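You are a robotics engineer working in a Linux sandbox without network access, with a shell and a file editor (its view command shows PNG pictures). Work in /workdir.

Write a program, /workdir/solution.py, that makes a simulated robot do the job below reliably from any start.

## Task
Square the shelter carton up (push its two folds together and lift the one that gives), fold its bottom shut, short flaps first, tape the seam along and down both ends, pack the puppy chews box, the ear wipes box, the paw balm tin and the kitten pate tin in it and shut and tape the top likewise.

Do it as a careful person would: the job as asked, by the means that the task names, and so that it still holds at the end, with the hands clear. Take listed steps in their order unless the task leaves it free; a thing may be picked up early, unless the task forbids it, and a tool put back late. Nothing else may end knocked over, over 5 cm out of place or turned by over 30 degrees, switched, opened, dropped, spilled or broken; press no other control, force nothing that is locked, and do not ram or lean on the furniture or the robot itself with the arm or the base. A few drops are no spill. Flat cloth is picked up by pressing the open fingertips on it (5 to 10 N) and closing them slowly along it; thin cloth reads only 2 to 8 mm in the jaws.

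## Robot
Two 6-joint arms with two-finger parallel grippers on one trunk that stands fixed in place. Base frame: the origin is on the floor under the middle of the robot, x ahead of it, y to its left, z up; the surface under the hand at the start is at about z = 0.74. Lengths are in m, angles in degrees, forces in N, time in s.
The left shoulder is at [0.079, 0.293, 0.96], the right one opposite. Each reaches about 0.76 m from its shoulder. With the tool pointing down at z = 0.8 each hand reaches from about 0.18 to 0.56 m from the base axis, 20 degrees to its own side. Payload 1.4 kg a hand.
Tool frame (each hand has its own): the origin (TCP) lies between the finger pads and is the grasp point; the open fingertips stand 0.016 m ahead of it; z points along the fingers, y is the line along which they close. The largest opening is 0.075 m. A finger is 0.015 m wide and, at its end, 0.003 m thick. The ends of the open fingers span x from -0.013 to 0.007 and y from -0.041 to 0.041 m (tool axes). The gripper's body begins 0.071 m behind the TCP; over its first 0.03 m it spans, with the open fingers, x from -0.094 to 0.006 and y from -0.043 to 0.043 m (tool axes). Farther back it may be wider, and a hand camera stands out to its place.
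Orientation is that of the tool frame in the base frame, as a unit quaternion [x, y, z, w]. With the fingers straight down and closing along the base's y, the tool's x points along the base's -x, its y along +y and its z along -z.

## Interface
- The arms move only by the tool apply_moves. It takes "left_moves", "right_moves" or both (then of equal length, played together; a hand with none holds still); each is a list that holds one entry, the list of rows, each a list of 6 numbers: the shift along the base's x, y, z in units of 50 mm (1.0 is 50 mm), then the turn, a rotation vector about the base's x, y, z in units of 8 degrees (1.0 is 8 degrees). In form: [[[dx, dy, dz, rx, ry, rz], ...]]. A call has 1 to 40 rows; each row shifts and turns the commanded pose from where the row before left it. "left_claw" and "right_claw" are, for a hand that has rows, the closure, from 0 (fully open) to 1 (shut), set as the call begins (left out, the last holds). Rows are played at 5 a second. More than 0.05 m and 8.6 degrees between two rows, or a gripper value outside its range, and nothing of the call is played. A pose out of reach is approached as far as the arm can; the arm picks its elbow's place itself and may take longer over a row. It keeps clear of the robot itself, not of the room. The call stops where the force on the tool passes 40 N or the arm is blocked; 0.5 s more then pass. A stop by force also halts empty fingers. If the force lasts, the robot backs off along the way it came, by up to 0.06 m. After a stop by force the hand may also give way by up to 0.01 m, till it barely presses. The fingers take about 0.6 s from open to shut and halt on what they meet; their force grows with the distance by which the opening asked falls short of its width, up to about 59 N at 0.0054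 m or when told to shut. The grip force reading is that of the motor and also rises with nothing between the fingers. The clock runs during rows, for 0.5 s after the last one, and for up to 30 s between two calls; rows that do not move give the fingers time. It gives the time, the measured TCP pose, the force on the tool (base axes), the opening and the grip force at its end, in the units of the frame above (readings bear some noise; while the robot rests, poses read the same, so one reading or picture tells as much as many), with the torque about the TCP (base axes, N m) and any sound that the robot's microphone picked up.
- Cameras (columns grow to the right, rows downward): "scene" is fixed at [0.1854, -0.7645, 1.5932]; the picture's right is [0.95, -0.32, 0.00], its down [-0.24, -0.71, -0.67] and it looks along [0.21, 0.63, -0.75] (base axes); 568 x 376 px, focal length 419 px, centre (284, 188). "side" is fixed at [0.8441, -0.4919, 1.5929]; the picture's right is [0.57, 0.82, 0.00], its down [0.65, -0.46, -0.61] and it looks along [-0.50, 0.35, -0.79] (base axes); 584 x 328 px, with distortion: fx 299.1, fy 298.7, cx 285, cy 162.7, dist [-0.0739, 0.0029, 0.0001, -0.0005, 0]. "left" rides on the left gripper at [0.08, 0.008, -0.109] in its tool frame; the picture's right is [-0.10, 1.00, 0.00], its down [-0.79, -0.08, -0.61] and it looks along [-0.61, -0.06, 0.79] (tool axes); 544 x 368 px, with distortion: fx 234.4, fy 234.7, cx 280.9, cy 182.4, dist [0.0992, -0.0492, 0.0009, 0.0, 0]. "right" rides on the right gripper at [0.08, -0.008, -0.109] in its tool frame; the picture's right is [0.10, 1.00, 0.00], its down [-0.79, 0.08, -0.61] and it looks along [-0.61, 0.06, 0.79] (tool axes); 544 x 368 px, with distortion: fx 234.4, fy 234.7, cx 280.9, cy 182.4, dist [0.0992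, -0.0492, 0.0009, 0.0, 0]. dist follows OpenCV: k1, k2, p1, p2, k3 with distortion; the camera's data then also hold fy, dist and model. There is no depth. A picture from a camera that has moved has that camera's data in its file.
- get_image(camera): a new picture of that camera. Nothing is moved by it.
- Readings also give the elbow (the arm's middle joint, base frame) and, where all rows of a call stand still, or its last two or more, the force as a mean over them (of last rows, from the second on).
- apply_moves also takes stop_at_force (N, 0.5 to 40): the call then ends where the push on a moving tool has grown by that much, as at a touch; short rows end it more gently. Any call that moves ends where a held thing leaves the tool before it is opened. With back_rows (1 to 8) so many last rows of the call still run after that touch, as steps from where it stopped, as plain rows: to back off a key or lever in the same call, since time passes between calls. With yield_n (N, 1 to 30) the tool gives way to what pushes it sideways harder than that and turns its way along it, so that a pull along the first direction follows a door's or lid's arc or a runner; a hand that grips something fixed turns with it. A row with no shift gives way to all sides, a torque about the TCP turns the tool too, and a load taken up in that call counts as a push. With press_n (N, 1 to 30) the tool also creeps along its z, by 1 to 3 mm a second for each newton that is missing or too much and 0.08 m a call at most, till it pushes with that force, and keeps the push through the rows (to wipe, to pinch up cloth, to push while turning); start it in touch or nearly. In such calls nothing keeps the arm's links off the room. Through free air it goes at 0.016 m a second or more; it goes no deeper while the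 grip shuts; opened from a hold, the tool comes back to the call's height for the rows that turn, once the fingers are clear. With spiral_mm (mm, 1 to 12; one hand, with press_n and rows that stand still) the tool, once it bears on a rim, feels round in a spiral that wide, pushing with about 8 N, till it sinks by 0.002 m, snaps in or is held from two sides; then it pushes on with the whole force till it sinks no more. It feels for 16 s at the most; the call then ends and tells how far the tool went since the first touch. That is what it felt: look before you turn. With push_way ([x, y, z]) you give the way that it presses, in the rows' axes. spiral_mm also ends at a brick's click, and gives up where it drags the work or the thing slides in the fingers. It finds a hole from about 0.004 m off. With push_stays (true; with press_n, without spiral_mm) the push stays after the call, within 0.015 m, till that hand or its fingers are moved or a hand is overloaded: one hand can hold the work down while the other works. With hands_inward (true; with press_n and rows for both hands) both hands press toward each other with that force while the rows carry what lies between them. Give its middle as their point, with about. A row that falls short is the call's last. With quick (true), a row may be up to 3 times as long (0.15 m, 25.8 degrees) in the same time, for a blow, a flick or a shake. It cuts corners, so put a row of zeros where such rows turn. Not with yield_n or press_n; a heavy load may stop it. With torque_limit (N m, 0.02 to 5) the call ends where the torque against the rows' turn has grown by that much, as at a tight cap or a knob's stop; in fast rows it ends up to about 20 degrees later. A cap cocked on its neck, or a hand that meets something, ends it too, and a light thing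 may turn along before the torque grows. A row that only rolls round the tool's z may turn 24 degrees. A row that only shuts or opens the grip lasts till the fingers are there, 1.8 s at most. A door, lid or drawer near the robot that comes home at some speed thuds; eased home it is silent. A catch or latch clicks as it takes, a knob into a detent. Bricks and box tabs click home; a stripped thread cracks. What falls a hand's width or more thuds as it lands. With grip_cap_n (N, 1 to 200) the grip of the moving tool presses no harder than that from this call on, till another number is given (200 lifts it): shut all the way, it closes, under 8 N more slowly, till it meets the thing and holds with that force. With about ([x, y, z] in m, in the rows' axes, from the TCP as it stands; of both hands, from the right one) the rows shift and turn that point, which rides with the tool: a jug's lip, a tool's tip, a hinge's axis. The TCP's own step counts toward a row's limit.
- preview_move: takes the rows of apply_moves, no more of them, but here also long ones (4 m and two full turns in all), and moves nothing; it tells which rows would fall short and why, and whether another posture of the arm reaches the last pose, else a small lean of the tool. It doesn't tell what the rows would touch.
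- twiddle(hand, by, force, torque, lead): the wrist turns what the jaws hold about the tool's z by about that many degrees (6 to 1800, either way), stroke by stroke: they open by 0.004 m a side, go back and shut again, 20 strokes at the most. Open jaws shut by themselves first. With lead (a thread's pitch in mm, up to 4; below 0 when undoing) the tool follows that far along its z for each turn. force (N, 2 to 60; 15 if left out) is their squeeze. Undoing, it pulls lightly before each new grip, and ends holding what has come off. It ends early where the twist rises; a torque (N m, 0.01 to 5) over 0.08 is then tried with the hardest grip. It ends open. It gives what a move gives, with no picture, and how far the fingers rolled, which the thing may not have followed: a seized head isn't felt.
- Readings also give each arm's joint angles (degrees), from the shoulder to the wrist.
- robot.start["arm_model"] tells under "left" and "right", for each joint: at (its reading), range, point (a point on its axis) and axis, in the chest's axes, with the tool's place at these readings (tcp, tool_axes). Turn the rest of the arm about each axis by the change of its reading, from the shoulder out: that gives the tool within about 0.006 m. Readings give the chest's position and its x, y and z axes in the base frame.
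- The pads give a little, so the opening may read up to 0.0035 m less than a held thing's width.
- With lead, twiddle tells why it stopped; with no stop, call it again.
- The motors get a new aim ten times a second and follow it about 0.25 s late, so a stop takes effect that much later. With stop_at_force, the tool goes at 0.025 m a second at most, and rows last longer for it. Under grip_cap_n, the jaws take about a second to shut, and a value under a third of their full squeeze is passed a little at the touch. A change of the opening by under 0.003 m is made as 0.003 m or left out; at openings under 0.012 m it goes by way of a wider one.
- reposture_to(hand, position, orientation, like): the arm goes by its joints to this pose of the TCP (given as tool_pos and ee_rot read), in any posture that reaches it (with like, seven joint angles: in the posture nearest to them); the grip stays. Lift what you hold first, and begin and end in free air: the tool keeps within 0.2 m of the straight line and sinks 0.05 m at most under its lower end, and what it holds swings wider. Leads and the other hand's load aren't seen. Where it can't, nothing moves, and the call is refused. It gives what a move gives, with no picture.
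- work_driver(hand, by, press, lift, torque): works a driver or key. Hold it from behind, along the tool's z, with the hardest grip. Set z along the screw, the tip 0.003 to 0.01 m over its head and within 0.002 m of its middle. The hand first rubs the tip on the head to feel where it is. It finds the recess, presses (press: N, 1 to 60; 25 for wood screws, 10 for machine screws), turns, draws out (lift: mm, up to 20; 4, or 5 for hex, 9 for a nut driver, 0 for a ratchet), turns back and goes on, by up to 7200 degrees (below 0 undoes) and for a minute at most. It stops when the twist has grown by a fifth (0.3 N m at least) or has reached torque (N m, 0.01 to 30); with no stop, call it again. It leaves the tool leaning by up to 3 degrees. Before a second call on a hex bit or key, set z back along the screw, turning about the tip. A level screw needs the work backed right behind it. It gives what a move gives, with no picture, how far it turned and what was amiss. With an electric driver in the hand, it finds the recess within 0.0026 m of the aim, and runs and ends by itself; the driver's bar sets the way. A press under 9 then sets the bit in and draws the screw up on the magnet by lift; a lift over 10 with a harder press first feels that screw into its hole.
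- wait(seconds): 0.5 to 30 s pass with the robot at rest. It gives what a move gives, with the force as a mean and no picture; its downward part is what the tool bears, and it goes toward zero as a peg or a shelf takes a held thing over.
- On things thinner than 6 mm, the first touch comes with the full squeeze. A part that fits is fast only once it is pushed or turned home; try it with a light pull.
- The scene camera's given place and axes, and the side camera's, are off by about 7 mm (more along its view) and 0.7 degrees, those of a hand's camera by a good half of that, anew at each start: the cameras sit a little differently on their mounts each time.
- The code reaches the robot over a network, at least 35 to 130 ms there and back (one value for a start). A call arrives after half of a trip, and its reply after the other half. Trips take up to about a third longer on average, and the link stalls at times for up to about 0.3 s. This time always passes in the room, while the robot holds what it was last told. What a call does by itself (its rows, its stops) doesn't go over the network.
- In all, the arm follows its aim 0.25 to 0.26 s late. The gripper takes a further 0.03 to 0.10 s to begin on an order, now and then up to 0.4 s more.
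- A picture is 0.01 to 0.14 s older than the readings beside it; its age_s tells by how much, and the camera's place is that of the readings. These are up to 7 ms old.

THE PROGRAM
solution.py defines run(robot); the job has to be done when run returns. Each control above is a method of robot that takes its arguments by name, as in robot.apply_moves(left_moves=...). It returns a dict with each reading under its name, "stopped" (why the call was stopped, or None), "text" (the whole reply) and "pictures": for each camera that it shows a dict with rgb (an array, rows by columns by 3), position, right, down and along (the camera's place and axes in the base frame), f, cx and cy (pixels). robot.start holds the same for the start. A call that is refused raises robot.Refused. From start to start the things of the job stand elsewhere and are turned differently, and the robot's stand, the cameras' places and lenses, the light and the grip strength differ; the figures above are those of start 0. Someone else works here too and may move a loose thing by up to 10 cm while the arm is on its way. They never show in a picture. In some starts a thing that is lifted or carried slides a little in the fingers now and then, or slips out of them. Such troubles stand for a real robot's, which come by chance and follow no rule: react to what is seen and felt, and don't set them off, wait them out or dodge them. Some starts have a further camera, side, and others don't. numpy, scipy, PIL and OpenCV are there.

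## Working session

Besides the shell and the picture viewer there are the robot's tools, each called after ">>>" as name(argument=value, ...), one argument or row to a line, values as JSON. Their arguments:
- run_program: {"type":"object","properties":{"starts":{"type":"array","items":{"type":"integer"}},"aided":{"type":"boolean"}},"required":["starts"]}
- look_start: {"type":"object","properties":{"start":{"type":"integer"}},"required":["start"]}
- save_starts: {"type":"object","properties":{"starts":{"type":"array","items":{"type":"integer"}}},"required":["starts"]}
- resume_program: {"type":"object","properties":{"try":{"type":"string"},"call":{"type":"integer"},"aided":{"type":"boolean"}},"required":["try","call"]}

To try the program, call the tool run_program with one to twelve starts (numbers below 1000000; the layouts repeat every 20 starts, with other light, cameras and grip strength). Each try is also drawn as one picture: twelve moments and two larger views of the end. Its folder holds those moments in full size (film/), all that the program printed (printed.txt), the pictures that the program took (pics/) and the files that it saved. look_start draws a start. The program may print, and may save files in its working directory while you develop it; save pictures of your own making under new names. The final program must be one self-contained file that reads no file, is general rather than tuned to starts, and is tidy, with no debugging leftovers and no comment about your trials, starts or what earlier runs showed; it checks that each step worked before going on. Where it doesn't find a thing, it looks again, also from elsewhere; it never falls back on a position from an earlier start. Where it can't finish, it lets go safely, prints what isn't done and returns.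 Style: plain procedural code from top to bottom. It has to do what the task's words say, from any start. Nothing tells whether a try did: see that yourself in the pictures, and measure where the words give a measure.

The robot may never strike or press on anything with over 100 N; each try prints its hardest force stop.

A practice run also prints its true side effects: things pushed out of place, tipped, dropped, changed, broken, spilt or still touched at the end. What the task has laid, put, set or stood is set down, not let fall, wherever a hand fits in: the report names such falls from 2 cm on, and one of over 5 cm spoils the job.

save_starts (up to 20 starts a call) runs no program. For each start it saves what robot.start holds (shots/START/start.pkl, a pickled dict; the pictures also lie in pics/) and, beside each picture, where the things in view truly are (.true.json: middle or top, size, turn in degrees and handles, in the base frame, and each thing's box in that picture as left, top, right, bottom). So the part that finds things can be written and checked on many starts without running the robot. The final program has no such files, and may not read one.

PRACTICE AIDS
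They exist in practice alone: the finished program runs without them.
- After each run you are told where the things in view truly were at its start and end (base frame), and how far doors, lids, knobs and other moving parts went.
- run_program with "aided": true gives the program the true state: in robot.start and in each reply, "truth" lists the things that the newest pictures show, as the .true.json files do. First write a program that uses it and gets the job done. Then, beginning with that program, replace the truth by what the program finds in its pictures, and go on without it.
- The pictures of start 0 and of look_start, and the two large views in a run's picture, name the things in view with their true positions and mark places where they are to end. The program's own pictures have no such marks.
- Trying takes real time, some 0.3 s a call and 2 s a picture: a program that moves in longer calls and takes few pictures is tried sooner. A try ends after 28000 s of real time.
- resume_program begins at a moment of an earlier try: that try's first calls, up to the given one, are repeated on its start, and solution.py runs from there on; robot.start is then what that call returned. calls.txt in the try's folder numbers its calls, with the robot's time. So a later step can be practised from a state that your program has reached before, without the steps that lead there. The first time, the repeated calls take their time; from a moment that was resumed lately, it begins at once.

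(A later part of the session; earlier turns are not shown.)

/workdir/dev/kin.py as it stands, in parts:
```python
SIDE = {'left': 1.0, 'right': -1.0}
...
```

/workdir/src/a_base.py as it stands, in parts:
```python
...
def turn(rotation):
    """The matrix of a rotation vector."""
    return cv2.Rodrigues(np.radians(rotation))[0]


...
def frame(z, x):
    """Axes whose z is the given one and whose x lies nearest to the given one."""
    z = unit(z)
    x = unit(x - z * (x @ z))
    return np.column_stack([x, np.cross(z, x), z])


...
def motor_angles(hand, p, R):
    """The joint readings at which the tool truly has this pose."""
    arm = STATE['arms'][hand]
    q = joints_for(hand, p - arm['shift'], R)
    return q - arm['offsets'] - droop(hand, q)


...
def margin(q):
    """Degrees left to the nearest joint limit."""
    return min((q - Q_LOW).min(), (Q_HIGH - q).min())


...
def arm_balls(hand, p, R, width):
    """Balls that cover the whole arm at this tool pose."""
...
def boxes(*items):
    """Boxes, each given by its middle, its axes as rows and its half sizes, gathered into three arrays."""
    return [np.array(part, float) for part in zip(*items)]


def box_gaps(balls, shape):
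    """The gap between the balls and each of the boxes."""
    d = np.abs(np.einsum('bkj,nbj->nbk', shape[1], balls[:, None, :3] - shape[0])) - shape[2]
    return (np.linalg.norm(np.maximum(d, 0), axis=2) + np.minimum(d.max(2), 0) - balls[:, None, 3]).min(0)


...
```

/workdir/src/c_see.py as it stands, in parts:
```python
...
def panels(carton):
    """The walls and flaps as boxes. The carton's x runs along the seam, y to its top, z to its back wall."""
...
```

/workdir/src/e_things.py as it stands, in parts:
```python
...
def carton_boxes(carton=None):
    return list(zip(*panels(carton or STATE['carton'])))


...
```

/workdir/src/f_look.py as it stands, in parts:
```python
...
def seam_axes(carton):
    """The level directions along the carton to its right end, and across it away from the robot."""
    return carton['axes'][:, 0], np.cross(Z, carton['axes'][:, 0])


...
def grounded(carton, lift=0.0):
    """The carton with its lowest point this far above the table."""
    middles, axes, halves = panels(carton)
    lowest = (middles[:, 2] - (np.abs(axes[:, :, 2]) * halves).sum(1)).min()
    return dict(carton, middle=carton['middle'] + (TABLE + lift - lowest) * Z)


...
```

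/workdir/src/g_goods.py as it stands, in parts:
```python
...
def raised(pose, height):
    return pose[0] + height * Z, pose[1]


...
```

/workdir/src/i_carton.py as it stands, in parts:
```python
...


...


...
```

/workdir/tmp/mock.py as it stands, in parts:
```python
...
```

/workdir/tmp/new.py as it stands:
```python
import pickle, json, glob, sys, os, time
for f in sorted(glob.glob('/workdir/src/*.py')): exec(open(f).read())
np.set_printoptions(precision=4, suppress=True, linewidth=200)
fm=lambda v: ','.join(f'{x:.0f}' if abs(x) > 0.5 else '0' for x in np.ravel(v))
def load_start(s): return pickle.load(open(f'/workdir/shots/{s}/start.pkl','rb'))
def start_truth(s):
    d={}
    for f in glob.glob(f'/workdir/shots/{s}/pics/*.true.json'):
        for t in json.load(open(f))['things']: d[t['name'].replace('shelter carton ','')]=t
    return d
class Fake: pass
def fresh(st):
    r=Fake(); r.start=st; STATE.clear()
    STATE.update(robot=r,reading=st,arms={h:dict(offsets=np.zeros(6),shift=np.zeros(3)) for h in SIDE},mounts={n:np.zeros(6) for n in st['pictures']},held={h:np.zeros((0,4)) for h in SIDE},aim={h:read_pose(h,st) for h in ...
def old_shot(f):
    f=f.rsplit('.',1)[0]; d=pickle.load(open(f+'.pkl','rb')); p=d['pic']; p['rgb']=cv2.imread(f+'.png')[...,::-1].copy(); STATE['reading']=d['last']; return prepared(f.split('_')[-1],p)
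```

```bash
        travel(hand, raised(pose, 0.045))
        if holds(hand, name):
            move({hand: [raised(pose, 0.002)]}, step=0.015)
        STATE['things'][name] = place, turn(end_yaw * Z)
        if release(hand, name, pose, 0.07):
            return
    look_at(hand, name)


def way_in(hand, name):
    """The score, tilt and pose with which a hand can best lower a good to its slot between the upright flaps."""
    carton, half = STATE['carton'], GOODS[name][1]
    along, across = seam_axes(carton)
    place = carton['middle'] + SLOTS[name][0] * along + SLOTS[name][1] * across + (CARD + half[2] + 0.003 - HALF_HEIGHT) * Z
    walls, ways = carton_boxes(), []
    for side, skew, tilt, lean in itertools.product((0, 180), (0, -8, 8), range(-24, 25, 6), (-10, -5, 5, 10)):
        pose = hand_on_good(name, place, heading(carton) + side + skew, tilt, lean)
        ways.append((ease(hand, [raised(pose, h) for h in (0, 0.05, 0.1, 0.2)], 2 * half[0] + 0.009, walls), tilt, pose))
    return max(ways, key=lambda way: way[0])


def pack(name):
    """Puts a good into the carton; if no hand reaches both, the left one first brings it within reach of the right."""
    for _ in range(8):
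        place = STATE['things'][name][0]
        look_at('left' if place[1] > -0.02 else 'right', name)
        ways = {hand: way_in(hand, name) for hand in SIDE}
        grasps = {hand: best_grasp(hand, name, *STATE['things'][name], [ways[hand][1]]) for hand in SIDE}
        hand = max(SIDE, key=lambda hand: min(ways[hand][0], grasps[hand][0]))
        if min(ways[hand][0], grasps[hand][0]) < min(0.6, ways['right'][0]):
            shift_good(name, vec(0.3, 0.0, TABLE), suits=lambda p, R: best_grasp('right', name, p, R, [ways['right'][1]])[0] > 1.3)
            continue
        rest(OTHER[hand])
        if not pick(hand, name, *grasps[hand][1:]):
            continue
        pose = ways[hand][2]
        move({hand: [raised(tool(hand), 0.055)]})
        travel(hand, raised(pose, 0.2))
        move({hand: [raised(pose, 0.03)]}, step=0.025)
        move({hand: [pose]}, step=0.01)
        release(hand, name, pose, 0.2)
        return
    raise Failed(f'the {name} could not be packed')
EOF
cat > src/h_gun.py <<'EOF'


# ---------------------------------------------------------------- handling the tape gun

def hand_on_gun(p, R, facing):
    """The tool's pose on the gun's handle; facing 1 puts the camera toward the roller, as taping needs it."""
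    return p + R @ HANDLE, R @ frame(vec(tan(25), 0, -1), facing * X)


def carrying_gun(p, R, force=0 * Z):
    """The pose to aim at so that the held gun has this pose and its roller presses with this force."""
    place, axes = STATE['gun grasp']
    return loaded('right', p + R @ place, R @ axes, [(force, p + R @ ROLLER), (3.6 * Z, p + R @ [0.016, -0.004, 0])])


def gun_in_hand():
    (p, R), (place, axes) = tool('right'), STATE['gun grasp']
    return p - R @ axes.T @ place, R @ axes.T


def holds_gun():
    return 0.016 < opening('right') < 0.027


def take_gun(facing):
    for _ in range(4):
        look_at('right', GUN)
        p, R = STATE['things'][GUN]
        pose = hand_on_gun(p, R, facing)
        travel('right', raised(pose, 0.08), claw=0.15)
        if move({'right': [pose]}) and np.linalg.norm(tool('right')[0] - pose[0]) < 0.01:
            grip('right', 1, pause=4, grip_cap_n=200)
        if holds_gun():
            STATE['gun grasp'] = place, axes = hand_on_gun(0 * Z, np.eye(3), facing)
            STATE['held']['right'] = placed(GUN_BALLS, -axes.T @ place, axes.T)
            del STATE['things'][GUN]
            move({'right': [carrying_gun(p + 0.014 * Z, R)]}, step=0.015)
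            return p, R
        grip('right', 0)
        move({'right': [raised(pose, 0.08)]})
    raise Failed('the tape gun could not be taken')


def lay_gun(p, R):
    """Carries the gun, low over the table, to this pose and lets go of it there."""
    place, axes = STATE['gun grasp']
    pose = p + R @ place, R @ axes
    move({'right': [carrying_gun(p + 0.014 * Z, R)]}, step=0.02)
    move({'right': [pose]}, step=0.01)
    grip('right', 0.15)
    STATE['held']['right'], STATE['things'][GUN] = EMPTY, (p, R)
    move({'right': [raised(pose, 0.08)]})


def park_gun():
    """Lays the gun a little aside, and turned so that the hand can take it the way round that taping needs."""
    STATE['gun home'] = p, R = take_gun(-1)
    hub = p + R @ ROLL - 0.045 * np.cross(Z, STATE['inward'])
    poses = [(hub - turn(yaw * Z) @ R @ ROLL, turn(yaw * Z) @ R) for yaw in range(0, 100, 5)]
    STATE['gun park'] = choose(poses, lambda pose: margin(motor_angles('right', *hand_on_gun(*pose, 1))) / 14, 'take the gun')
    lay_gun(*STATE['gun park'])


def put_gun_back():
    take_gun(-1)
    lay_gun(*STATE['gun home'])
EOF
cat > src/i_carton.py <<'EOF'


# ---------------------------------------------------------------- squaring and turning the carton

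def together(poses, steps, **options):
    """Moves both hands through the poses that a function gives for each hand and step."""
    return move({hand: [poses(hand, *step) for step in steps] for hand in SIDE}, **options)


def fold_contacts(carton):
    """Where the flat carton's two folds are pushed, and the tools' axes for it."""
    along, across = seam_axes(carton)
    left = vec(*carton['middle'][:2], TABLE) - (HALF_LENGTH + HALF_WIDTH * cos(carton['shear'])) * along
    axes = {'left': frame(-Z + tan(38) * along + tan(3) * across, -across),
            'right': frame(-Z - tan(30) * along + tan(10) * across, -across)}
    return left + 0.02 * across, axes


def make_room():
    """Moves goods away from the carton's left fold and from where the carton will stand."""
    along, across = seam_axes(STATE['carton'])
    zones = [(fold_contacts(STATE['carton'])[0] - 0.025 * along + 0.015 * across, 0.045), (STATE['bench'], 0.155)]
    for name in list(GOODS) * 3:
        shape = boxes(*thing_boxes(name, *STATE['things'][name]))
        if any(box_gaps(vec(*at[:2], TABLE, radius - 0.01)[None], shape).min() < 0 for at, radius in zones):
            shift_good(name, STATE['things'][name][0], zones)


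def settle(hand, pose):
    """Corrects the aim for what the joints' friction leaves over."""
    aim = pose[0]
    for _ in range(3):
        error = pose[0] - tool(hand)[0]
        if np.linalg.norm(error) > 0.0007:
            aim = aim + np.clip(error, -0.004, 0.004)
            move({hand: [(aim, pose[1])]})


def push_folds():
    """Pushes the two folds together, lifts the right one and bends the creases past square so that they stay."""
    along, _ = seam_axes(STATE['carton'])
    left, axes = fold_contacts(STATE['carton'])
    hinge = left + 2 * HALF_LENGTH * along
    right = hinge + 2 * HALF_WIDTH * along

    def beside(hand, height):
        return touch(hand, (left - 0.008 * along if hand == 'left' else right + 0.012 * along) + height * Z, axes[hand])

    def squeezing(hand, fold, force):
        if hand == 'left':
            return touch(hand, left - 0.003 * along + floor[hand] * Z, axes[hand], force * along - (2 + 0.1 * force) * Z)
        return touch(hand, fold + 0.002 * along, axes[hand], force * (unit(left - fold) if fold[2] > TABLE + 0.045 else -along))

    def overbending(hand, angle, force):
        lifted = tips['left'] + 0.213 * ((1 - cos(angle)) * along + sin(angle) * Z)
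        push = force * unit(tips['right'] - lifted)
        return touch(hand, lifted, held[hand], push + 0.5 * Z) if hand == 'left' else touch(hand, tips[hand], held[hand], -push)

    def parting(hand, gap, height):
        return touch(hand, tips[hand] - SIDE[hand] * gap * along + height * Z * (hand == 'left'), held[hand])

    for hand in SIDE:
        travel(hand, beside(hand, 0.06), claw=1)
    together(beside, [(0.02,), (-0.003,)], step=0.015)
    floor = {hand: fingertip(hand)[2] - TABLE for hand in SIDE}
    right = right + (floor['right'] + 0.0065) * Z
    ready = touch('right', right + 0.008 * along, axes['right'])
    move({'left': [squeezing('left', right, 0)], 'right': [ready]})
    settle('right', ready)
    for height, force in ((0, 3), (0, 8), (0.015, 14), (0.025, 20)):
        together(squeezing, [(right + height * Z, force)], step=0.006)
    together(squeezing, [(hinge + 2 * HALF_WIDTH * (cos(angle) * along + sin(angle) * Z) + CARD * Z, force)
                         for angle, force in ((20, 15), (30, 12), (45, 9), (60, 7), (75, 6), (90, 6))], step=0.008)
    tips, held = {hand: fingertip(hand) for hand in SIDE}, {hand: tool(hand)[1] for hand in SIDE}
    together(overbending, [(angle, 6) for angle in (8, 16, 25, 34, 39)], step=0.008)
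    together(overbending, [(angle, 5) for angle in (34, 25, 16, 8, 0)], step=0.01)
    together(parting, [(0.01, 0.004)], step=0.006)
    move({'right': [parting('right', 0.11, 0)]}, step=0.015)
    move({'left': [parting('left', 0.03, 0.1)]})
    middle = STATE['carton']['middle'] + HALF_WIDTH * (cos(75) - cos(STATE['carton']['shear'])) * along
    return grounded(dict(STATE['carton'], middle=middle, shear=75.0))


def square_up():
    flat = look_at_carton()
    for _ in range(3):
        STATE['carton'] = push_folds()
        flat = look_at_carton(STATE['carton'], flat)
        if flat['shear'] > 55:
            return
    raise Failed('the carton does not open')


def on_its_way(carton, place, yaw, tip, share, lift=0.0):
    """The carton after this share of a carry to a place and heading, in which it is tipped away from the robot."""
    swing = turn(share * wrap(yaw - heading(carton)) * Z) @ turn(-share * tip * carton['axes'][:, 0])
    return grounded(dict(carton, middle=carton['middle'] + share * (place - carton['middle']), axes=swing @ carton['axes']), lift)


def clamping(hand, carton, style, tipped, gap, force=0):
    """The shut hand against an end wall, level with the carton's centre of mass; tipped counts from the middle of the carry."""
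    slant, pitch, follow = style
    along, across = seam_axes(carton)
    inward, pitch = SIDE[hand] * along, pitch + follow * tipped
    R = frame((sin(pitch) * across + cos(pitch) * Z) * cos(slant) + inward * sin(slant), cos(pitch) * across - sin(pitch) * Z)
    R = R @ turn(-SIDE[hand] * (1 - follow) * tipped / sin(slant) * Z)
    skew = -0.003 * SIDE[hand] * (carton['shear'] < 86)
    point = carton['middle'] + carton['axes'] @ [0, 0.011 * (carton['bottom'][FRONT] > 70), skew]
    point = point - inward * (HALF_LENGTH + CARD + gap + 0.003 * cos(slant))
    return touch(hand, point, R, force * (inward + 0.07 * Z))


def clamp_styles(place, yaw, tip):
    """For each hand the score and the style of its best hold for a carry."""
    stages = [(on_its_way(STATE['carton'], place, yaw, tip, share), (share - 0.5) * tip) for share in (0, 1, 0.5, 0.25, 0.75)]
    near = [things_about() + carton_boxes(carton) for carton, _ in stages]

    def score(hand, style):
        worst = 1.0
        for (carton, tipped), things in zip(stages, near):
            poses = [clamping(hand, carton, style, tipped, gap) for gap in (0, 0.03)]
            worst = min(worst, ease(hand, poses, things=things), margin(motor_angles(hand, *clamping(hand, carton, style, tipped, 0, 7))) / 6)
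            if worst < 0:
                break
        return worst

    styles = sorted(itertools.product((38, 46, 55), range(130, 195, 6), (1.0, 0.76, 0.6) if tip else (1.0,)),
                    key=lambda style: style[0] / 10 + abs(style[1] - 158) / 30 - 5 * style[2])
    best = {}
    for hand in SIDE:
        for style in styles:
            best[hand] = max(best.get(hand, (-np.inf,)), (score(hand, style), style))
            if best[hand][0] >= 1:
                break
    return best


def carry(place, yaw, tip=0):
    """Takes the carton between the fingertips of both hands and sets it down at a place and heading, tipped by tip."""
    styles = clamp_styles(place, yaw, tip)
    if tip and min(styles.values())[0] < 0.6:
        carry(place, yaw)
        styles = clamp_styles(place, yaw, tip)
    if min(styles.values())[0] < 0.1:
        raise Failed('no posture to carry the carton')
    start = STATE['carton']

    def poses(hand, share, lift, gap, force=0):
        return clamping(hand, on_its_way(start, place, yaw, tip, share, lift), styles[hand][1], (share - 0.5) * tip, gap, force)

    for hand in SIDE:
        travel(hand, poses(hand, 0, 0.01, 0.035), claw=1)
    together(poses, [(0, 0, 0.012)])
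    together(poses, [(0, 0, 0), (0, 0, 0, 7)], step=0.006)
    together(poses, [(share, 0.022 if tip else 0.012, 0, 7) for share in np.linspace(0, 1, 10)], step=0.015, swing=5)
    together(poses, [(1, 0.003, 0, 7)], step=0.005)
    together(poses, [(1, 0.003, 0), (1, 0.003, 0.035)], step=0.008)
    STATE['carton'] = on_its_way(start, place, yaw, tip, 1)
    look_at_carton(STATE['carton'], start)


def tip_over():
    """Tips the carton a quarter turn away from the robot."""
    before = STATE['carton']['axes'][2]
    for _ in range(3):
        carry(STATE['bench'], 0, 90)
        if STATE['carton']['axes'][2] @ before < 0.5:
            return
    raise Failed('the carton could not be turned')


def stand_at(place, yaw):
    for _ in range(3):
        carton = STATE['carton']
        if np.linalg.norm((carton['middle'] - place)[:2]) > 0.02 or abs(wrap(heading(carton) - yaw)) > 4:
            carry(place, yaw)


# ---------------------------------------------------------------- folding the flaps

def on_flap(hand, hinge, inward, fold, reach, clear, R, force):
    """The fingertips on the outside of an upper flap that is folded this far."""
    along, push = cos(fold) * Z + sin(fold) * inward, cos(fold) * inward - sin(fold) * Z
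    return touch(hand, hinge + reach * along - (CARD + clear) * push, R, force * push)


def with_flaps(carton, long=None, short=None):
    flaps = carton[upper_end(carton)]
    return carton | {upper_end(carton): np.r_[flaps[:2] if long is None else [long] * 2, flaps[2:] if short is None else [short] * 2]}


def push_short_flaps():
    """Pushes both short flaps in at once, and far down, so that they spring back to about level."""
    carton = STATE['carton']
    along, across = seam_axes(carton)
    outward = carton['axes'] @ [sin(carton['shear']), 0, -cos(carton['shear'])]

    def poses(hand, fold, force, clear=0.0, style=None):
        forward, aside = style or styles[hand]
        inward, tilt = SIDE[hand] * outward, np.interp(fold, (0, 40, 110, 135, 165), (52, 38, 38, 30, 12))
        R = frame(-cos(tilt) * Z + sin(tilt) * inward + forward * across, -inward - aside * across)
        hinge = carton['middle'] - SIDE[hand] * HALF_LENGTH * along + (HALF_HEIGHT - CARD) * Z + (0.08 * forward - 0.024) * across
        return on_flap(hand, hinge, inward, fold, 0.055, clear + np.interp(fold, (0, 60, 90, 150), (0.007, 0.001, 0.002, 0.006)), R, force)

    push = [(0, 0), (5, 1.5)] + [(fold, 3.5) for fold in range(15, 136, 15)] + [(148, 4), (160, 4)]
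    walls = things_about() + carton_boxes()[:6]
    styles = {hand: choose(itertools.product((0.15, 0.3, 0.0, 0.45, -0.15), (0.5, 0.2, 0.9)),
                           lambda style: ease(hand, [poses(hand, fold, force, style=style) for fold, force in push[::-2] + [(0, 0)]], things=walls),
                           'fold the short flaps') for hand in SIDE}
    for hand in SIDE:
        travel(hand, poses(hand, 0, 0, 0.03), claw=1)
    together(poses, push, step=0.008, pause=8)
    together(poses, [(fold, 0) for fold in (135, 110, 90, 70, 50, 20)], step=0.012)
    return with_flaps(carton, short=82.0)


def push_long_flaps():
    """Creases both long flaps at once; they spring back about half way."""
    carton = STATE['carton']
    along, across = seam_axes(carton)

    def poses(hand, fold, force, reach=0.062, clear=0.0, style=None):
        forward, slant = style or styles[hand]
        inward = SIDE[hand] * across
        R = frame(-Z + SIDE[hand] * tan(slant) * along + forward * across, -across)
        hinge = carton['middle'] - HALF_WIDTH * inward + HALF_HEIGHT * Z
        return on_flap(hand, hinge, inward, fold, reach, clear + np.interp(fold, (0, 60, 90), (0.014, 0.004, 0.001)), R, force)

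    push = [(0, 0), (6, 2), (15, 5), (30, 6), (45, 6), (60, 6), (75, 6), (90, 6)]
    styles = {hand: choose(itertools.product((0.55, 0.4), (36, 44, 52)),
                           lambda style: ease(hand, [poses(hand, fold, force, style=style) for fold, force in push], things=things_about()),
                           'fold the long flaps') for hand in SIDE}
    for hand in SIDE:
        travel(hand, poses(hand, 0, 0, 0.1, 0.01), claw=1)
    together(poses, [(0, 0, 0.062, 0.01), *push], step=0.008, pause=5)
    together(poses, [(70, 2), (50, 0), (35, 0), (20, 0, 0.1)], step=0.01)
    return with_flaps(dict(carton, shear=89.0), long=44.0)


def fold_short_flaps():
    for _ in range(3):
        before = STATE['carton']
        carton = look_at_carton(push_short_flaps(), before)
        if carton[upper_end(carton)][2:].min() > 65:
            return
    raise Failed('the short flaps do not stay folded')


def fold_long_flaps():
    for _ in range(3):
        before = STATE['carton']
        carton = look_at_carton(push_long_flaps(), before)
        if carton[upper_end(carton)][:2].min() > 35:
            return
    raise Failed('the long flaps do not stay folded')
EOF
cat > src/j_tape.py <<'EOF'


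# ---------------------------------------------------------------- taping

END = HALF_LENGTH + CARD
TAIL = 0.052


def seam_point(carton, right, away, up):
    """A point given from the middle of the shut flaps' outer face."""
    along, across = seam_axes(carton)
    return carton['middle'] + right * along + away * across + (HALF_HEIGHT + CARD + up) * Z


def gun_at(carton, right, up, lean):
    """The gun's pose with its roller at a point of the seam and its handle leaning to the left."""
    along = seam_axes(carton)[0]
    ahead, back = sin(lean) * along - cos(lean) * Z, cos(lean) * along + sin(lean) * Z
    R = np.column_stack([ahead, back, np.cross(ahead, back)])
    return seam_point(carton, right, 0, up) - R @ ROLLER, R


def rolling(carton, right, up, lean, leftward=0, down=0):
    return carrying_gun(*gun_at(carton, right, up, lean), -leftward * seam_axes(carton)[0] - down * Z)


def roller_place():
    """How far to the right of the seam's middle, and how far above it, the roller is."""
    p, R = gun_in_hand()
    offset = p + R @ ROLLER - seam_point(STATE['carton'], 0, 0, 0)
    return offset @ seam_axes(STATE['carton'])[0], offset[2]


def roll(*steps, step=0.006):
    move({'right': [rolling(STATE['carton'], *each) for each in steps]}, step=step)


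def holding(carton, up, force=0):
    """The left hand with a finger on each long flap, near their left ends."""
    along = seam_axes(carton)[0]
    return touch('left', seam_point(carton, -0.085, 0, up), frame(-Z + tan(35) * along, -along), -force * Z)


def hold_flaps():
    carton = STATE['carton']
    travel('left', holding(carton, 0.082), claw=0)
    move({'left': [holding(carton, 0.047), holding(carton, 0.03, 6)]}, step=0.01)
    for up, force, claw in ((0.017, 11, 0.25), (0.005, 13, 0.5), (0.0, 13, 0.6)):
        move({'left': [holding(carton, up, force)]}, step=0.005, claw=claw, grip_cap_n=200)
    STATE['carton'] = with_flaps(carton, 90.0, 90.0)


def last_edge(lean):
    """The roller's steps over the left edge and down the left wall."""
    r = ROLLER_RADIUS
    over = [(-END - r * sin(a), r * cos(a), lean - 8 * cos(a), -7 * sin(a), 7 * cos(a)) for a in range(0, 91, 15)]
    return [(-0.07, r, lean - 20, 0.5, 7), *over, (-END - r, -TAIL, lean, -7, 0.5)]


def bracing(carton, style, up, force=0 * Z):
    """The shut left hand on the far flap, where it steadies the carton while the gun passes."""
    right, bearing, tilt, spin = style
    lean = turn(bearing * Z) @ seam_axes(carton)[0]
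    return touch('left', seam_point(carton, right, 0.048, up), frame(tan(tilt) * lean - Z, -lean) @ turn(spin * Z), force)


def brace_style(carton, lean):
    """The score and style of the best way to steady the carton."""
    place, axes = STATE['gun grasp']
    guns = [gun_at(carton, *step[:3]) for step in last_edge(lean)[::2]]
    passing = np.vstack([body('right', p + R @ place, R @ axes) for p, R in guns])
    walls = carton_boxes(carton)

    def score(style):
        pose = bracing(carton, style, 0.002)
        reach = ease('left', [pose, raised(pose, 0.03)], things=walls)
        return reach if reach < 0 else min(reach, ball_gap(arm_balls('left', *pose, 0.0), passing) / 0.025, 2.5 - style[2] / 40)

    return max((score(style), style) for style in itertools.product((0.0, 0.02), range(-75, 46, 15), (25, 35, 45, 55), range(-90, 91, 30)))


def tape_seam():
    """Holds the flaps shut and tapes up the right wall, along the seam and down the left wall."""
    r, lean = ROLLER_RADIUS, 54
    take_gun(1)
    move({'right': [carrying_gun(*raised(gun_in_hand(), 0.06))]})
    hold_flaps()
    carton = STATE['carton']
    travel('right', rolling(carton, END + r + 0.04, -TAIL + 0.01, -5))
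    roll((END + r, -TAIL, -5), (END + r, -TAIL, -5, 7))
    roll((END + r, -0.012, -5, 7, -1))
    at_wall = roller_place()[0]
    for up in np.arange(-0.009, 0.03, 0.003):
        roll((END + r, up, -5, 6.5, -1))
        if roller_place()[0] < at_wall - 0.014:
            break
    roll((roller_place()[0], r, -3, 2.5, 7), (0.02, r, 5, 2, 7), (0.0, r, 5, 1, 7))
    p, R = tool('left')
    move({'left': [(p + 0.003 * Z, R), (p + 0.02 * Z, R)]}, step=0.005)
    move({'left': [(p + 0.06 * Z - 0.08 * seam_axes(carton)[0], R)]})
    rest('left')
    roll(last_edge(lean)[0])
    style = brace_style(carton, lean)[1]
    travel('left', bracing(carton, style, 0.03), claw=1)
    move({'left': [bracing(carton, style, 0.002), bracing(carton, style, 0.002, -14 * Z)]}, step=0.008)
    for step in last_edge(lean)[1:]:
        counter = -14 * Z + 0.6 * step[3] * seam_axes(carton)[0]
        move({'left': [bracing(carton, style, 0.002, counter)], 'right': [rolling(carton, *step)]}, step=0.006)
    move({'left': [bracing(carton, style, 0.002, -8 * Z)], 'right': [rolling(carton, -END - r - 0.012, -TAIL, lean)]}, step=0.008)
    move({'left': [bracing(carton, style, 0.002), bracing(carton, style, 0.04)]}, step=0.01)
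    rest('left')
    roll((-END - r - 0.03, 0.06, lean), (-END, 0.09, 20), step=0.025)
    travel('right', carrying_gun(*raised(STATE['gun park'], 0.07)))
    lay_gun(*STATE['gun park'])
    look_at_carton()
EOF
cat > src/k_run.py <<'EOF'


# ---------------------------------------------------------------- the job

def begin(robot):
    start = robot.start
    STATE.update(robot=robot, reading=start, things={}, held={hand: EMPTY for hand in SIDE},
                 aim={hand: read_pose(hand, start) for hand in SIDE},
                 arms={hand: dict(offsets=np.zeros(6), shift=np.zeros(3)) for hand in SIDE},
                 mounts={name: np.zeros(6) for name in start['pictures']})


def choose_bench():
    """Chooses where on the table the carton is worked on."""
    edge, inward = STATE['edge'], STATE['inward']
    place = vec(0.40, -0.17, TABLE)
    depth = (place - edge) @ inward
    STATE['bench'] = place + (np.clip(depth, 0.115, 0.2) - depth) * inward


def job():
    """The steps of the job, each with its name."""
    def shut(end):
        return [(f'fold the short {end} flaps', fold_short_flaps), (f'fold the long {end} flaps', fold_long_flaps),
                ('turn the seam toward the gun', lambda: stand_at(STATE['bench'], 38)), (f'tape the {end}', tape_seam)]

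    return [('find the things', survey), ('choose a place to work', choose_bench), ('make room', make_room),
            ('lay the tape gun ready', park_gun), ('square the carton up', square_up), ('stand the carton bottom up', tip_over),
            *shut('bottom'), ('lay the carton on its side', tip_over), ('stand the carton upright', tip_over),
            *[(f'pack the {name}', functools.partial(pack, name)) for name in GOODS],
            *shut('top'), ('put the tape gun back', put_gun_back)]


def run(robot):
    begin(robot)
    steps = job()
    try:
        while steps:
            steps[0][1]()
            steps.pop(0)
    except (Failed, robot.Refused) as trouble:
        print(f'Stopped: {trouble}. Not done: ' + ', '.join(name for name, _ in steps) + '.')
EOF
cat > tmp/mock.py <<'EOF'
"""kinematic run of the whole job without perception: python3 tmp/mock.py layouts..."""
exec(open('/workdir/tmp/new.py').read())
import traceback
LAY=pickle.load(open('/workdir/tmp/lay.pkl','rb'))
class Mock:
    class Refused(Exception): pass
    def __init__(s,start): s.start=start; s.r={k:v for k,v in start.items() if k!='pictures'}; s.r['stopped']=None; s.c={h:read_pose(h,start) for h in SIDE}; s.n=0
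    def apply_moves(s,**k):
        for h in SIDE:
            if h+'_moves' in k:
                p,R=s.c[h]; rows=k[h+'_moves'][0]; assert 1<=len(rows)<=40
                for row in rows:
                    assert np.linalg.norm(row[:3])<=1.0001 and np.linalg.norm(row[3:])<=1.07,row
                    p=p+np.array(row[:3])*.05; R=turn(np.array(row[3:])*8)@R
                s.c[h]=p,R; s.r[h+'_tool_pos']=list(p); s.r[h+'_ee_rot']=list(Rotation.from_matrix(R).as_quat())
                e=UNL.get(tuple(true_pose(h,joints_for(h,p,R))[0].round(2)))
                if e: p,R=chain(h,motor_angles(h,*e))[:2]; s.r[h+'_tool_pos']=list(p); s.r[h+'_ee_rot']=list(Rotation.from_matrix(R).as_quat())
                if h+'_claw' in k:
                    w=(1-k[h+'_claw'])*.075
                    for n,(c,A) in STATE['things'].items():
                        if np.linalg.norm((c+A@HANDLE if n==GUN else c)-p)<.025: w=max(w,.022 if n==GUN else 2*GOODS[n][1][0])
                    s.r[h+'_gripper_width']=w
        s.n+=1; s.r['clock']+=.7+.2*len(rows); return dict(s.r)
UNL={}; loaded0=loaded
def loaded(h,p,R,F):
    o=loaded0(h,p,R,F); UNL[tuple(o[0].round(2))]=(p,R); return o
def photograph(*n): STATE['np']=STATE.get('np',0)+len(n); return []
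def spot(*a): return 1.0
def fit_carton(pics,g): fit_carton.k=getattr(fit_carton,'k',0)+1; return g,1-fit_carton.k*1e-5
def survey():
    e=LAY[L]; STATE['carton']=dict(middle=e['c'],axes=turn(e['yaw']*Z),shear=2.,bottom=np.zeros(4),top=np.zeros(4)); i=e['into']; A=np.array([i,np.cross(Z,i),Z])
    edge=vec(*e['c'][:2],TABLE); edge=edge+(e['edge']-edge@i)*i; STATE.update(edge=edge,inward=i,room=[(edge+.5*i-.04*Z,A,(.5,1.5,.04)),(edge+.47*i,A,(.1,1.5,.28))])
    for n,t in e['items'].items(): STATE['things'][n]=vec(*t['centre']),turn(t['yaw']*Z)
    R=turn(e['gy']*Z); STATE['things'][GUN]=vec(*e['hub'],TABLE+GUN_HEIGHT)-R@ROLL,R
    for h in SIDE: grip(h,1); rest(h)
OUT=[]
def spy(name,show):
    f=globals()[name]
    def g(*a,**k):
        r=f(*a,**k); t=show(r,*a)
        if t: OUT.append(t)
        return r
    globals()[name]=g
if os.path.exists('/workdir/tmp/spies.py'): exec(open('/workdir/tmp/spies.py').read())
def setup(l):
    global L; L=l; STATE.clear(); OUT.clear(); m=Mock(load_start(l)); begin(m); return m
if __name__=='__main__':
  for l in map(int,sys.argv[1:]):
    m=setup(l); t0=time.time()
    for k,(name,f) in enumerate(job()):
        try: f()
        except Failed as e: OUT.append(f'FAIL {k} {name}: {e} @'+'<'.join(f'{x.name}:{x.lineno}' for x in traceback.extract_tb(e.__traceback__)[-1:0:-1] if x.name!='g')); break
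    print(l,f"{m.r['clock']:.0f}s {m.n}c {STATE.get('np')}p cpu{time.time()-t0:.0f}",*OUT,flush=True)
EOF
cat > tmp/spies.py <<'EOF'
spy('clamp_styles',lambda r,*a: 'C%d(%s)'%(a[2],' '.join(f'{v[0]:.1f}:{v[1][0]},{v[1][1]},{v[1][2]}' for v in r.values())))
spy('shift_good',lambda r,*a: 'shift-'+a[0].split()[1])
spy('way_in',lambda r,*a: f'in{a[0][0]}{r[0]:.1f}/{r[1]}' if r[0]>-1 else '')
spy('brace_style',lambda r,*a: f'B{r[0]:.1f}{r[1]}')
spy('choose',lambda r,o,s,w: f'[{w} {s(r):.1f}]' if s(r)<1 else '')
EOF
python3 tmp/mock.py 13 3
```

```text
13 421s 158c 37p cpu5 C90(1.0:38,160,0.76 0.3:55,148,0.76) C0(1.0:38,160,1.0 1.0:55,160,1.0) C90(1.0:38,160,0.76 0.3:55,148,0.76) C0(1.0:38,166,1.0 1.0:38,130,1.0) B1.1(0.0, -45, 55, -60) C90(0.2:55,136,0.6 0.6:38,154,1.0) C0(1.0:38,166,1.0 1.0:38,136,1.0) C90(1.0:38,148,1.0 1.0:38,148,1.0) C90(1.0:46,160,0.76 1.0:46,154,0.76) inl-0.7/-24 inr-0.1/-6 FAIL 12 pack the puppy chews box: the right hand cannot reach its next pose @move:15<travel:74<pack:143
3 172s 61c 19p cpu2 C90(1.0:46,160,1.0 0.3:55,148,0.76) C0(1.0:38,160,1.0 1.0:55,160,1.0) C90(1.0:46,160,1.0 0.3:55,148,0.76) C0(1.0:38,166,1.0 -0.4:38,136,1.0) FAIL 8 turn the seam toward the gun: no posture to carry the carton @carry:145<stand_at:176<<lambda>:25
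```

```bash
cd /workdir
cat > tmp/lab.py <<'EOF'
__name__='lab'; exec(open('/workdir/tmp/mock.py').read())
setup(13)
def stage(x,y,yaw,k,depth=None,short=None,long=None):
    """carton after k quarter tips"""
    edge=vec(x-(depth or np.interp(x,[.38,.42],[.2,.115])),y,TABLE); STATE.update(edge=edge,inward=X,things={},room=[(edge+.5*X-.04*Z,np.eye(3),(.5,1.5,.04)),(edge+.47*X,np.eye(3),(.1,1.5,.28))])
    c=dict(middle=vec(x,y,1),axes=turn(yaw*Z)@turn(90*k*Y)@turn(-90*Z),shear=90. if k else 78.,bottom=np.full(4,90.*(k>1)),top=np.zeros(4))
    STATE['carton']=grounded(with_flaps(c,long,short)); return STATE['carton']
def why(hand,poses,width=0.,things=()):
    o=[]
    for i,(p,R) in enumerate(poses):
        q=motor_angles(hand,p,R); m=np.minimum(q-Q_LOW,Q_HIGH-q); o.append((m.min()/8,f'#{i} j{m.argmin()+1}={q[m.argmin()]:.0f}'))
        b=arm_balls(hand,p,R,width); stem=b[np.linalg.norm(b[:,:3]-p,axis=1)>.04+width/4]
        for bs,sh,sc,nm in ((b,boxes(*TRUNK),.025,'trunk'),(stem,boxes(*STATE['room'],*things),.008,'box')):
            g=np.array([box_gaps(e[None],sh) for e in bs]); k,j=np.unravel_index(g.argmin(),g.shape); o.append((g.min()/sc,f'#{i} {nm}{j} {g.min()*1000:.0f}mm ball {fm(1000*R.T@(bs[k,:3]-p))}'))
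    return ' | '.join(f'{a:.1f} {b}' for a,b in sorted(o)[:3])
EOF
cat > tmp/t.py <<'EOF'
exec(open('/workdir/tmp/lab.py').read())
for k in ((0,1),(2,))[int(sys.argv[1])]:
  for x in (.34,.40,.49):
    o=''
    for y in (-.12,-.17,-.22):
        o+=' |'
        for yaw in (-12,0,12):
            c=stage(x,y,yaw,k,short=90 if k==1 else None,long=90 if k==1 else None); r=clamp_styles(c['middle'],yaw,90); o+=' %4.1f,%4.1f '%(r['left'][0],r['right'][0])
    print(k,x,o)
  c=stage(.4,-.17,0,k,short=90 if k==1 else None,long=90 if k==1 else None); r=clamp_styles(c['middle'],0,90)
  for h in SIDE:
    for sh in (0,1):
        if r[h][0]<1: cc=on_its_way(c,c['middle'],0,90,sh); print('   ',h,r[h][1],sh,why(h,[clamping(h,cc,r[h][1],(sh-.5)*90,g,f) for g,f in ((0,0),(.03,0))],0,carton_boxes(cc)),motor_angles(h,*clamping(h,cc,r[h][1],(sh-.5)*90,0,7)).round())
EOF
cat > tmp/two.sh <<'EOF'
export OMP_NUM_THREADS=1 OPENBLAS_NUM_THREADS=1; cd /workdir; python3 ${1:-tmp/t.py} 0 > tmp/o0 2>&1 & python3 ${1:-tmp/t.py} 1 > tmp/o1 2>&1; wait; cat tmp/o0 tmp/o1
EOF
chmod +x tmp/two.sh; tmp/two.sh
```

```text
0 0.34  |  0.8, 0.3   1.0, 0.6   0.6,-0.0  |  0.8, 0.3   1.0, 0.6   0.6,-0.1  |  1.0, 0.2   1.0, 0.0   0.6,-0.1 
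0 0.4  |  1.0, 1.0   1.0, 0.6   1.0, 0.3  |  1.0, 0.6   1.0, 0.3   1.0,-0.0  |  1.0, 0.6   1.0, 0.0   1.0,-0.0 
0 0.49  |  1.0, 0.6   1.0, 0.3   1.0,-0.0  |  1.0, 0.6   1.0, 0.2   1.0,-0.0  |  0.7, 0.6   1.0,-0.0   1.0,-0.0 
    right (55, 148, 0.76) 0 0.6 #0 box11 5mm ball -36,8,-19 | 1.1 #1 box0 9mm ball 85,0,-118 | 1.4 #1 j5=13 [-26.  27. 139.  -7.  11. -59.]
    right (55, 148, 0.76) 1 0.3 #1 j4=86 | 1.1 #0 j4=79 | 1.9 #0 box11 15mm ball -36,8,-19 [-19.  49.  80.  81.  37. -17.]
1 0.34  |  1.0, 0.6   1.0, 1.0   0.6, 0.7  |  1.0, 0.6   1.0, 1.0   0.6, 0.7  |  1.0, 0.6   1.0, 1.0   0.6, 0.1 
1 0.4  |  1.0, 1.0   1.0, 1.0   1.0, 1.0  |  1.0, 1.0   1.0, 1.0   1.0, 1.0  |  1.0, 1.0   1.0, 1.0   1.0, 0.4 
1 0.49  |  1.0, 1.0   1.0, 1.0   1.0, 1.0  |  1.0, 1.0   1.0, 1.0   1.0, 0.7  |  1.0, 1.0   1.0, 1.0   1.0,-0.1 
2 0.34  | -0.0, 0.2   1.0, 1.0   0.2, 0.7  |  0.4, 0.2   1.0, 1.0   0.2,-0.0  |  0.7, 0.2   1.0, 1.0   0.2,-0.1 
2 0.4  |  1.0, 1.0   1.0, 1.0   1.0, 1.0  |  1.0, 1.0   1.0, 1.0   1.0, 0.7  |  1.0, 1.0   1.0, 1.0   1.0, 0.4 
2 0.49  |  1.0, 1.0   1.0, 1.0   1.0, 0.7  |  1.0, 1.0   1.0, 1.0   1.0,-0.1  |  0.7, 1.0   1.0, 0.7   1.0,-0.1 
```

```bash
cd /workdir && cat > tmp/t.py <<'EOF'
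exec(open('/workdir/tmp/lab.py').read())
if sys.argv[1]=='0':
  for x,y,psi in ((.34,-.19,32),(.40,-.17,38),(.49,-.15,40)):
    for k in (1,3):
      c=stage(x,y,psi,k,short=85,long=45)
      for st in ((38,110,1),(38,120,1),(38,135,1),(30,150,1)):
        print(x,k,st,why('right',[clamping('right',c,st,0,g,f) for g,f in ((0,0),(.03,0))],0,carton_boxes(c))[:75])
else:
  for x,y in ((.34,-.17),(.40,-.17),(.49,-.15)):
    for psi in (-10,0,20,38):
      c=stage(x,y,psi,3); o=f'{x} {psi}'
      for n in GOODS: r=way_in('right',n); l=way_in('left',n); o+=f'  r{r[0]:.1f}/{r[1]} l{l[0]:.1f}'
      print(o)
  c=stage(.4,-.17,0,3)
  for n in GOODS: r=way_in('right',n); print(n,why('right',[raised(r[2],h) for h in (0,.05,.1,.2)],2*GOODS[n][1][0]+.009,carton_boxes()))
EOF
tmp/two.sh
```

```text
0.34 1 (38, 110, 1) 0.8 #1 j6=-112 | 1.4 #0 box11 11mm ball -36,8,-19 | 1.7 #0 j6=-105
0.34 1 (38, 120, 1) 1.4 #0 box11 11mm ball -36,8,-19 | 2.4 #1 j4=69 | 2.7 #1 trunk0 68mm ball 1
0.34 1 (38, 135, 1) -0.4 #1 box1 -3mm ball -56,-67,-166 | 1.3 #0 box1 11mm ball -62,-66,-166 | 
0.34 1 (30, 150, 1) -2.7 #1 box1 -22mm ball -78,-59,-166 | -0.9 #0 box1 -7mm ball -82,-56,-166 
0.34 3 (38, 110, 1) 0.2 #0 box0 1mm ball 85,0,-118 | 0.2 #1 box0 1mm ball 85,0,-118 | 0.8 #1 j6
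0.34 3 (38, 120, 1) 1.9 #0 box11 15mm ball -36,8,-19 | 2.5 #1 trunk0 64mm ball -34,321,-147 | 2
0.34 3 (38, 135, 1) -0.4 #1 box1 -3mm ball -56,-67,-166 | 1.3 #0 box1 11mm ball -62,-66,-166 | 
0.34 3 (30, 150, 1) -2.7 #1 box1 -22mm ball -78,-59,-166 | -0.9 #0 box1 -7mm ball -82,-56,-166 
0.4 1 (38, 110, 1) 1.1 #1 j4=80 | 1.4 #0 box11 11mm ball -36,8,-19 | 1.8 #0 j5=16
0.4 1 (38, 120, 1) 1.4 #0 box11 11mm ball -36,8,-19 | 1.5 #1 j4=76 | 2.4 #1 trunk0 59mm ball 4
0.4 1 (38, 135, 1) 0.9 #1 j4=81 | 1.2 #1 box1 10mm ball -59,-66,-166 | 1.4 #0 box11 12mm ball 
0.4 1 (30, 150, 1) -0.5 #1 box1 -4mm ball -79,-58,-166 | 0.9 #0 box11 7mm ball -36,8,-19 | 1.6
0.4 3 (38, 110, 1) 0.2 #1 box0 1mm ball 85,0,-118 | 0.2 #0 box0 1mm ball 85,0,-118 | 1.7 #1 j6
0.4 3 (38, 120, 1) 1.9 #0 box11 15mm ball -36,8,-19 | 2.2 #1 trunk0 55mm ball -3,380,-147 | 2.
0.4 3 (38, 135, 1) 1.2 #1 box1 10mm ball -59,-66,-166 | 1.9 #0 box11 16mm ball -36,8,-19 | 2.2
0.4 3 (30, 150, 1) -0.5 #1 box1 -4mm ball -79,-58,-166 | 1.4 #0 box11 12mm ball -36,8,-19 | 2.
0.49 1 (38, 110, 1) -1.4 #1 j3=14 | 1.3 #1 trunk0 33mm ball 37,439,-142 | 1.4 #0 box11 11mm bal
0.49 1 (38, 120, 1) -1.4 #1 j3=14 | 1.2 #0 j4=78 | 1.4 #1 trunk0 35mm ball 102,432,-131
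0.49 1 (38, 135, 1) -1.4 #0 j3=14 | -1.4 #1 j3=14 | 1.4 #0 box11 12mm ball -36,8,-19
0.49 1 (30, 150, 1) -1.4 #0 j3=14 | -1.4 #1 j3=14 | 0.9 #0 box11 7mm ball -36,8,-19
0.49 3 (38, 110, 1) -0.8 #1 j3=19 | 0.2 #0 box0 1mm ball 85,0,-118 | 0.2 #1 box0 1mm ball 85,0,
0.49 3 (38, 120, 1) -1.4 #1 j3=14 | 1.2 #1 trunk0 29mm ball 54,449,-153 | 1.8 #0 trunk0 44mm ba
0.49 3 (38, 135, 1) -1.4 #0 j3=14 | -1.4 #1 j3=14 | 1.2 #1 trunk0 31mm ball 155,433,-129
0.49 3 (30, 150, 1) -1.4 #0 j3=14 | -1.4 #1 j3=14 | 1.3 #1 trunk0 33mm ball 244,386,-141
0.34 -10  r-0.0/-12 l-0.0  r-0.0/12 l-0.3  r-0.0/-12 l-0.5  r-0.1/-6 l-0.2
0.34 0  r-0.0/-6 l-0.1  r-0.0/0 l-0.0  r-0.0/-24 l-0.6  r-0.1/-12 l-0.5
0.34 20  r-0.6/-6 l-0.7  r-0.1/-24 l-0.3  r-0.6/0 l-0.3  r-1.0/18 l-1.1
0.34 38  r-0.6/-6 l-0.7  r-0.8/-6 l-0.3  r-0.0/-24 l-0.3  r-0.1/-18 l-0.0
0.4 -10  r-0.0/0 l-0.1  r-0.0/-12 l-0.1  r-0.0/-12 l-0.3  r-0.0/6 l-0.3
0.4 0  r-0.1/-6 l-0.7  r-0.0/0 l-0.3  r-0.0/-24 l-1.4  r-0.1/-18 l-0.0
0.4 20  r-0.6/-6 l-0.7  r-0.8/-6 l-0.0  r-0.6/0 l-1.4  r-1.0/18 l-1.4
0.4 38  r-0.0/-24 l-0.7  r-0.3/-24 l-0.3  r-0.0/24 l-1.4  r-0.1/0 l-1.4
0.49 -10  r-0.0/24 l-0.8  r-0.0/-18 l-0.0  r-0.0/-24 l-1.4  r-0.0/0 l-0.8
0.49 0  r-0.0/-6 l-0.5  r-0.0/-18 l-0.3  r-0.0/-24 l-1.4  r-0.1/-18 l-1.1
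0.49 20  r-0.1/18 l-1.4  r-0.8/-6 l-1.4  r-0.1/-24 l-1.4  r-1.0/18 l-1.4
0.49 38  r-0.1/-24 l-1.4  r-0.1/-24 l-0.2  r-0.1/-6 l-1.4  r-0.1/-18 l-1.4
puppy chews box -1.2 #0 box4 -10mm ball -3,50,-66 | -1.2 #1 box4 -10mm ball -3,50,-66 | -0.6 #2 box4 -5mm ball -1,43,-38
ear wipes box -2.5 #0 box10 -20mm ball 85,0,-118 | -1.1 #1 box7 -9mm ball -58,-39,-43 | -1.1 #2 box7 -9mm ball -58,-39,-43
paw balm tin -2.0 #0 box4 -16mm ball -12,60,-166 | -1.1 #1 box4 -9mm ball -2,46,-52 | -0.9 #2 box4 -7mm ball -1,43,-38
kitten pate tin -2.3 #0 box7 -19mm ball -79,-28,-86 | -1.7 #1 box7 -13mm ball -32,-28,-86 | -1.0 #2 box7 -8mm ball -1,-43,-38
```

```bash
cd /workdir && cat > tmp/t.py <<'EOF'
exec(open('/workdir/tmp/lab.py').read())
US=np.arange(-.06,.061,.02); VS=(.033,.02,0,-.02,-.033)
for psi,short in (((0,0),(0,-40)),((20,0),(-15,0)))[int(sys.argv[1])]:
    c=stage(.4,-.17,psi,3,short=short); u,v=seam_axes(c); shape=panels(c); keep=[0,2,3,5,6,8,9,11]; shape=[e[keep] for e in shape]
    o=c['middle']+(CARD-HALF_HEIGHT+.034-.010+.010)*Z; best=np.full((len(VS),len(US)),-99.); arg={}
    for yaw,tilt,lean in itertools.product([*range(-24,25,8),*range(156,205,8)],range(-18,25,6),range(-15,16,5)):
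        R=turn((psi+yaw)*Z)@turn(lean*Y)@turn(tilt*X)@frame(-Z,Y); p=o-FINGER*R[:,2]
        if min(margin(motor_angles('right',p+h*Z,R)) for h in (0,.17))<6: continue
        B=arm_balls('right',p,R,.06); B=B[B[:,2]<.99]; B=np.vstack([B,B+[0,0,.05,0]])
        for i,b in enumerate(VS):
            for j,a in enumerate(US):
                g=box_gaps(B+np.r_[a*u+b*v,0],shape).min()*1000
                if g>best[i,j]: best[i,j]=g; arg[i,j]=(yaw,tilt,lean)
    print(psi,short)
    for i,b in enumerate(VS): print(' '.join(f'{best[i,j]:3.0f}{str(arg[i,j]).replace(" ",""):14}' for j in range(len(US))))
EOF
tmp/two.sh
```

```text
0 0
  6(-8,24,-15)      8(-8,18,-15)      8(-8,12,-15)      6(204,6,10)       7(196,12,15)      4(204,18,10)     -1(204,24,10)   
  7(-8,24,-15)     11(0,18,-15)      14(0,12,-15)       6(172,0,15)       5(172,6,15)       2(204,12,0)      -0(188,0,5)     
  4(0,24,-10)       8(180,-18,0)      8(0,12,-5)        7(8,0,-5)         7(164,6,10)       3(8,-18,-5)      -0(180,18,5)    
 -2(0,0,5)          6(172,-18,-10)    3(180,-6,-5)      3(0,0,5)         -1(172,-18,-10)   -1(180,-18,-5)    -2(188,-18,-5)  
 -8(156,-18,-15)   -4(156,-18,-15)   -5(164,-12,-10)   -8(8,6,5)         -4(156,-18,-15)   -5(172,-18,-10)   -5(172,-18,-10) 
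0 -40
  9(-8,18,-15)      9(-8,18,-15)      9(-8,18,-15)     10(196,6,15)      11(196,18,15)     11(196,18,15)     11(196,18,15)   
 14(0,12,-15)      17(0,6,-15)       17(0,6,-15)       16(0,0,-15)       17(180,6,15)      17(180,6,15)      14(180,12,15)   
 11(180,-18,0)     16(180,-18,0)     16(180,-12,0)     15(180,-6,0)      15(180,-6,0)      10(172,0,5)        9(180,6,5)     
  7(172,-18,-10)    7(172,-18,-10)    7(172,-18,-10)    6(164,-12,-10)    4(156,-6,-5)      2(156,-6,-5)      2(156,0,0)     
 -4(156,-18,-15)   -4(156,-18,-15)   -4(156,-18,-15)   -5(164,-12,-10)   -5(164,-12,-10)   -8(156,-18,-15)   -5(172,-18,-10) 
20 0
  4(-24,24,-5)      8(-8,18,-15)      8(-8,12,-15)      6(204,6,10)       8(188,12,15)      8(188,18,15)      4(204,24,5)    
  7(-8,24,-15)      8(-8,18,-15)     14(0,12,-15)       6(172,0,15)      14(180,12,15)      8(188,18,15)      7(188,24,15)   
  1(0,24,-10)       8(180,-18,0)      7(16,6,-10)       7(8,0,-5)         7(164,6,10)       8(0,-18,0)        1(172,18,15)   
 -3(8,6,0)          1(156,-18,-10)    1(164,-12,-5)     0(24,0,0)         1(16,-12,5)      -1(172,-18,-5)    -3(172,6,0)     
 -8(16,24,-10)     -8(16,12,-5)      -8(164,-6,0)      -8(16,-6,0)       -8(16,-6,0)       -8(164,12,5)      -8(164,24,10)   
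-15 0
 -4(0,24,-15)       5(180,-18,15)     5(196,-6,15)      6(204,6,10)       3(204,12,10)     -1(172,-12,15)    -1(196,-6,15)   
  9(0,24,-15)       8(180,-18,15)     5(188,-6,15)      6(172,0,15)       5(172,6,15)       2(204,12,0)      -0(188,0,5)     
  5(16,18,-15)      8(8,18,-10)       7(16,6,-10)       7(172,0,5)        6(16,-12,-5)     -1(164,-12,5)     -1(188,-18,0)   
 -0(8,0,5)          8(180,-18,-10)    3(180,-6,-5)      3(8,0,5)         -1(172,-18,-10)   -1(180,-18,-10)   -2(188,-18,-5)  
 -4(24,6,5)         2(172,-18,-15)   -1(156,-6,-10)    -4(24,6,5)        -2(172,-18,-15)   -3(180,-18,-10)   -3(180,-18,-10) 
```

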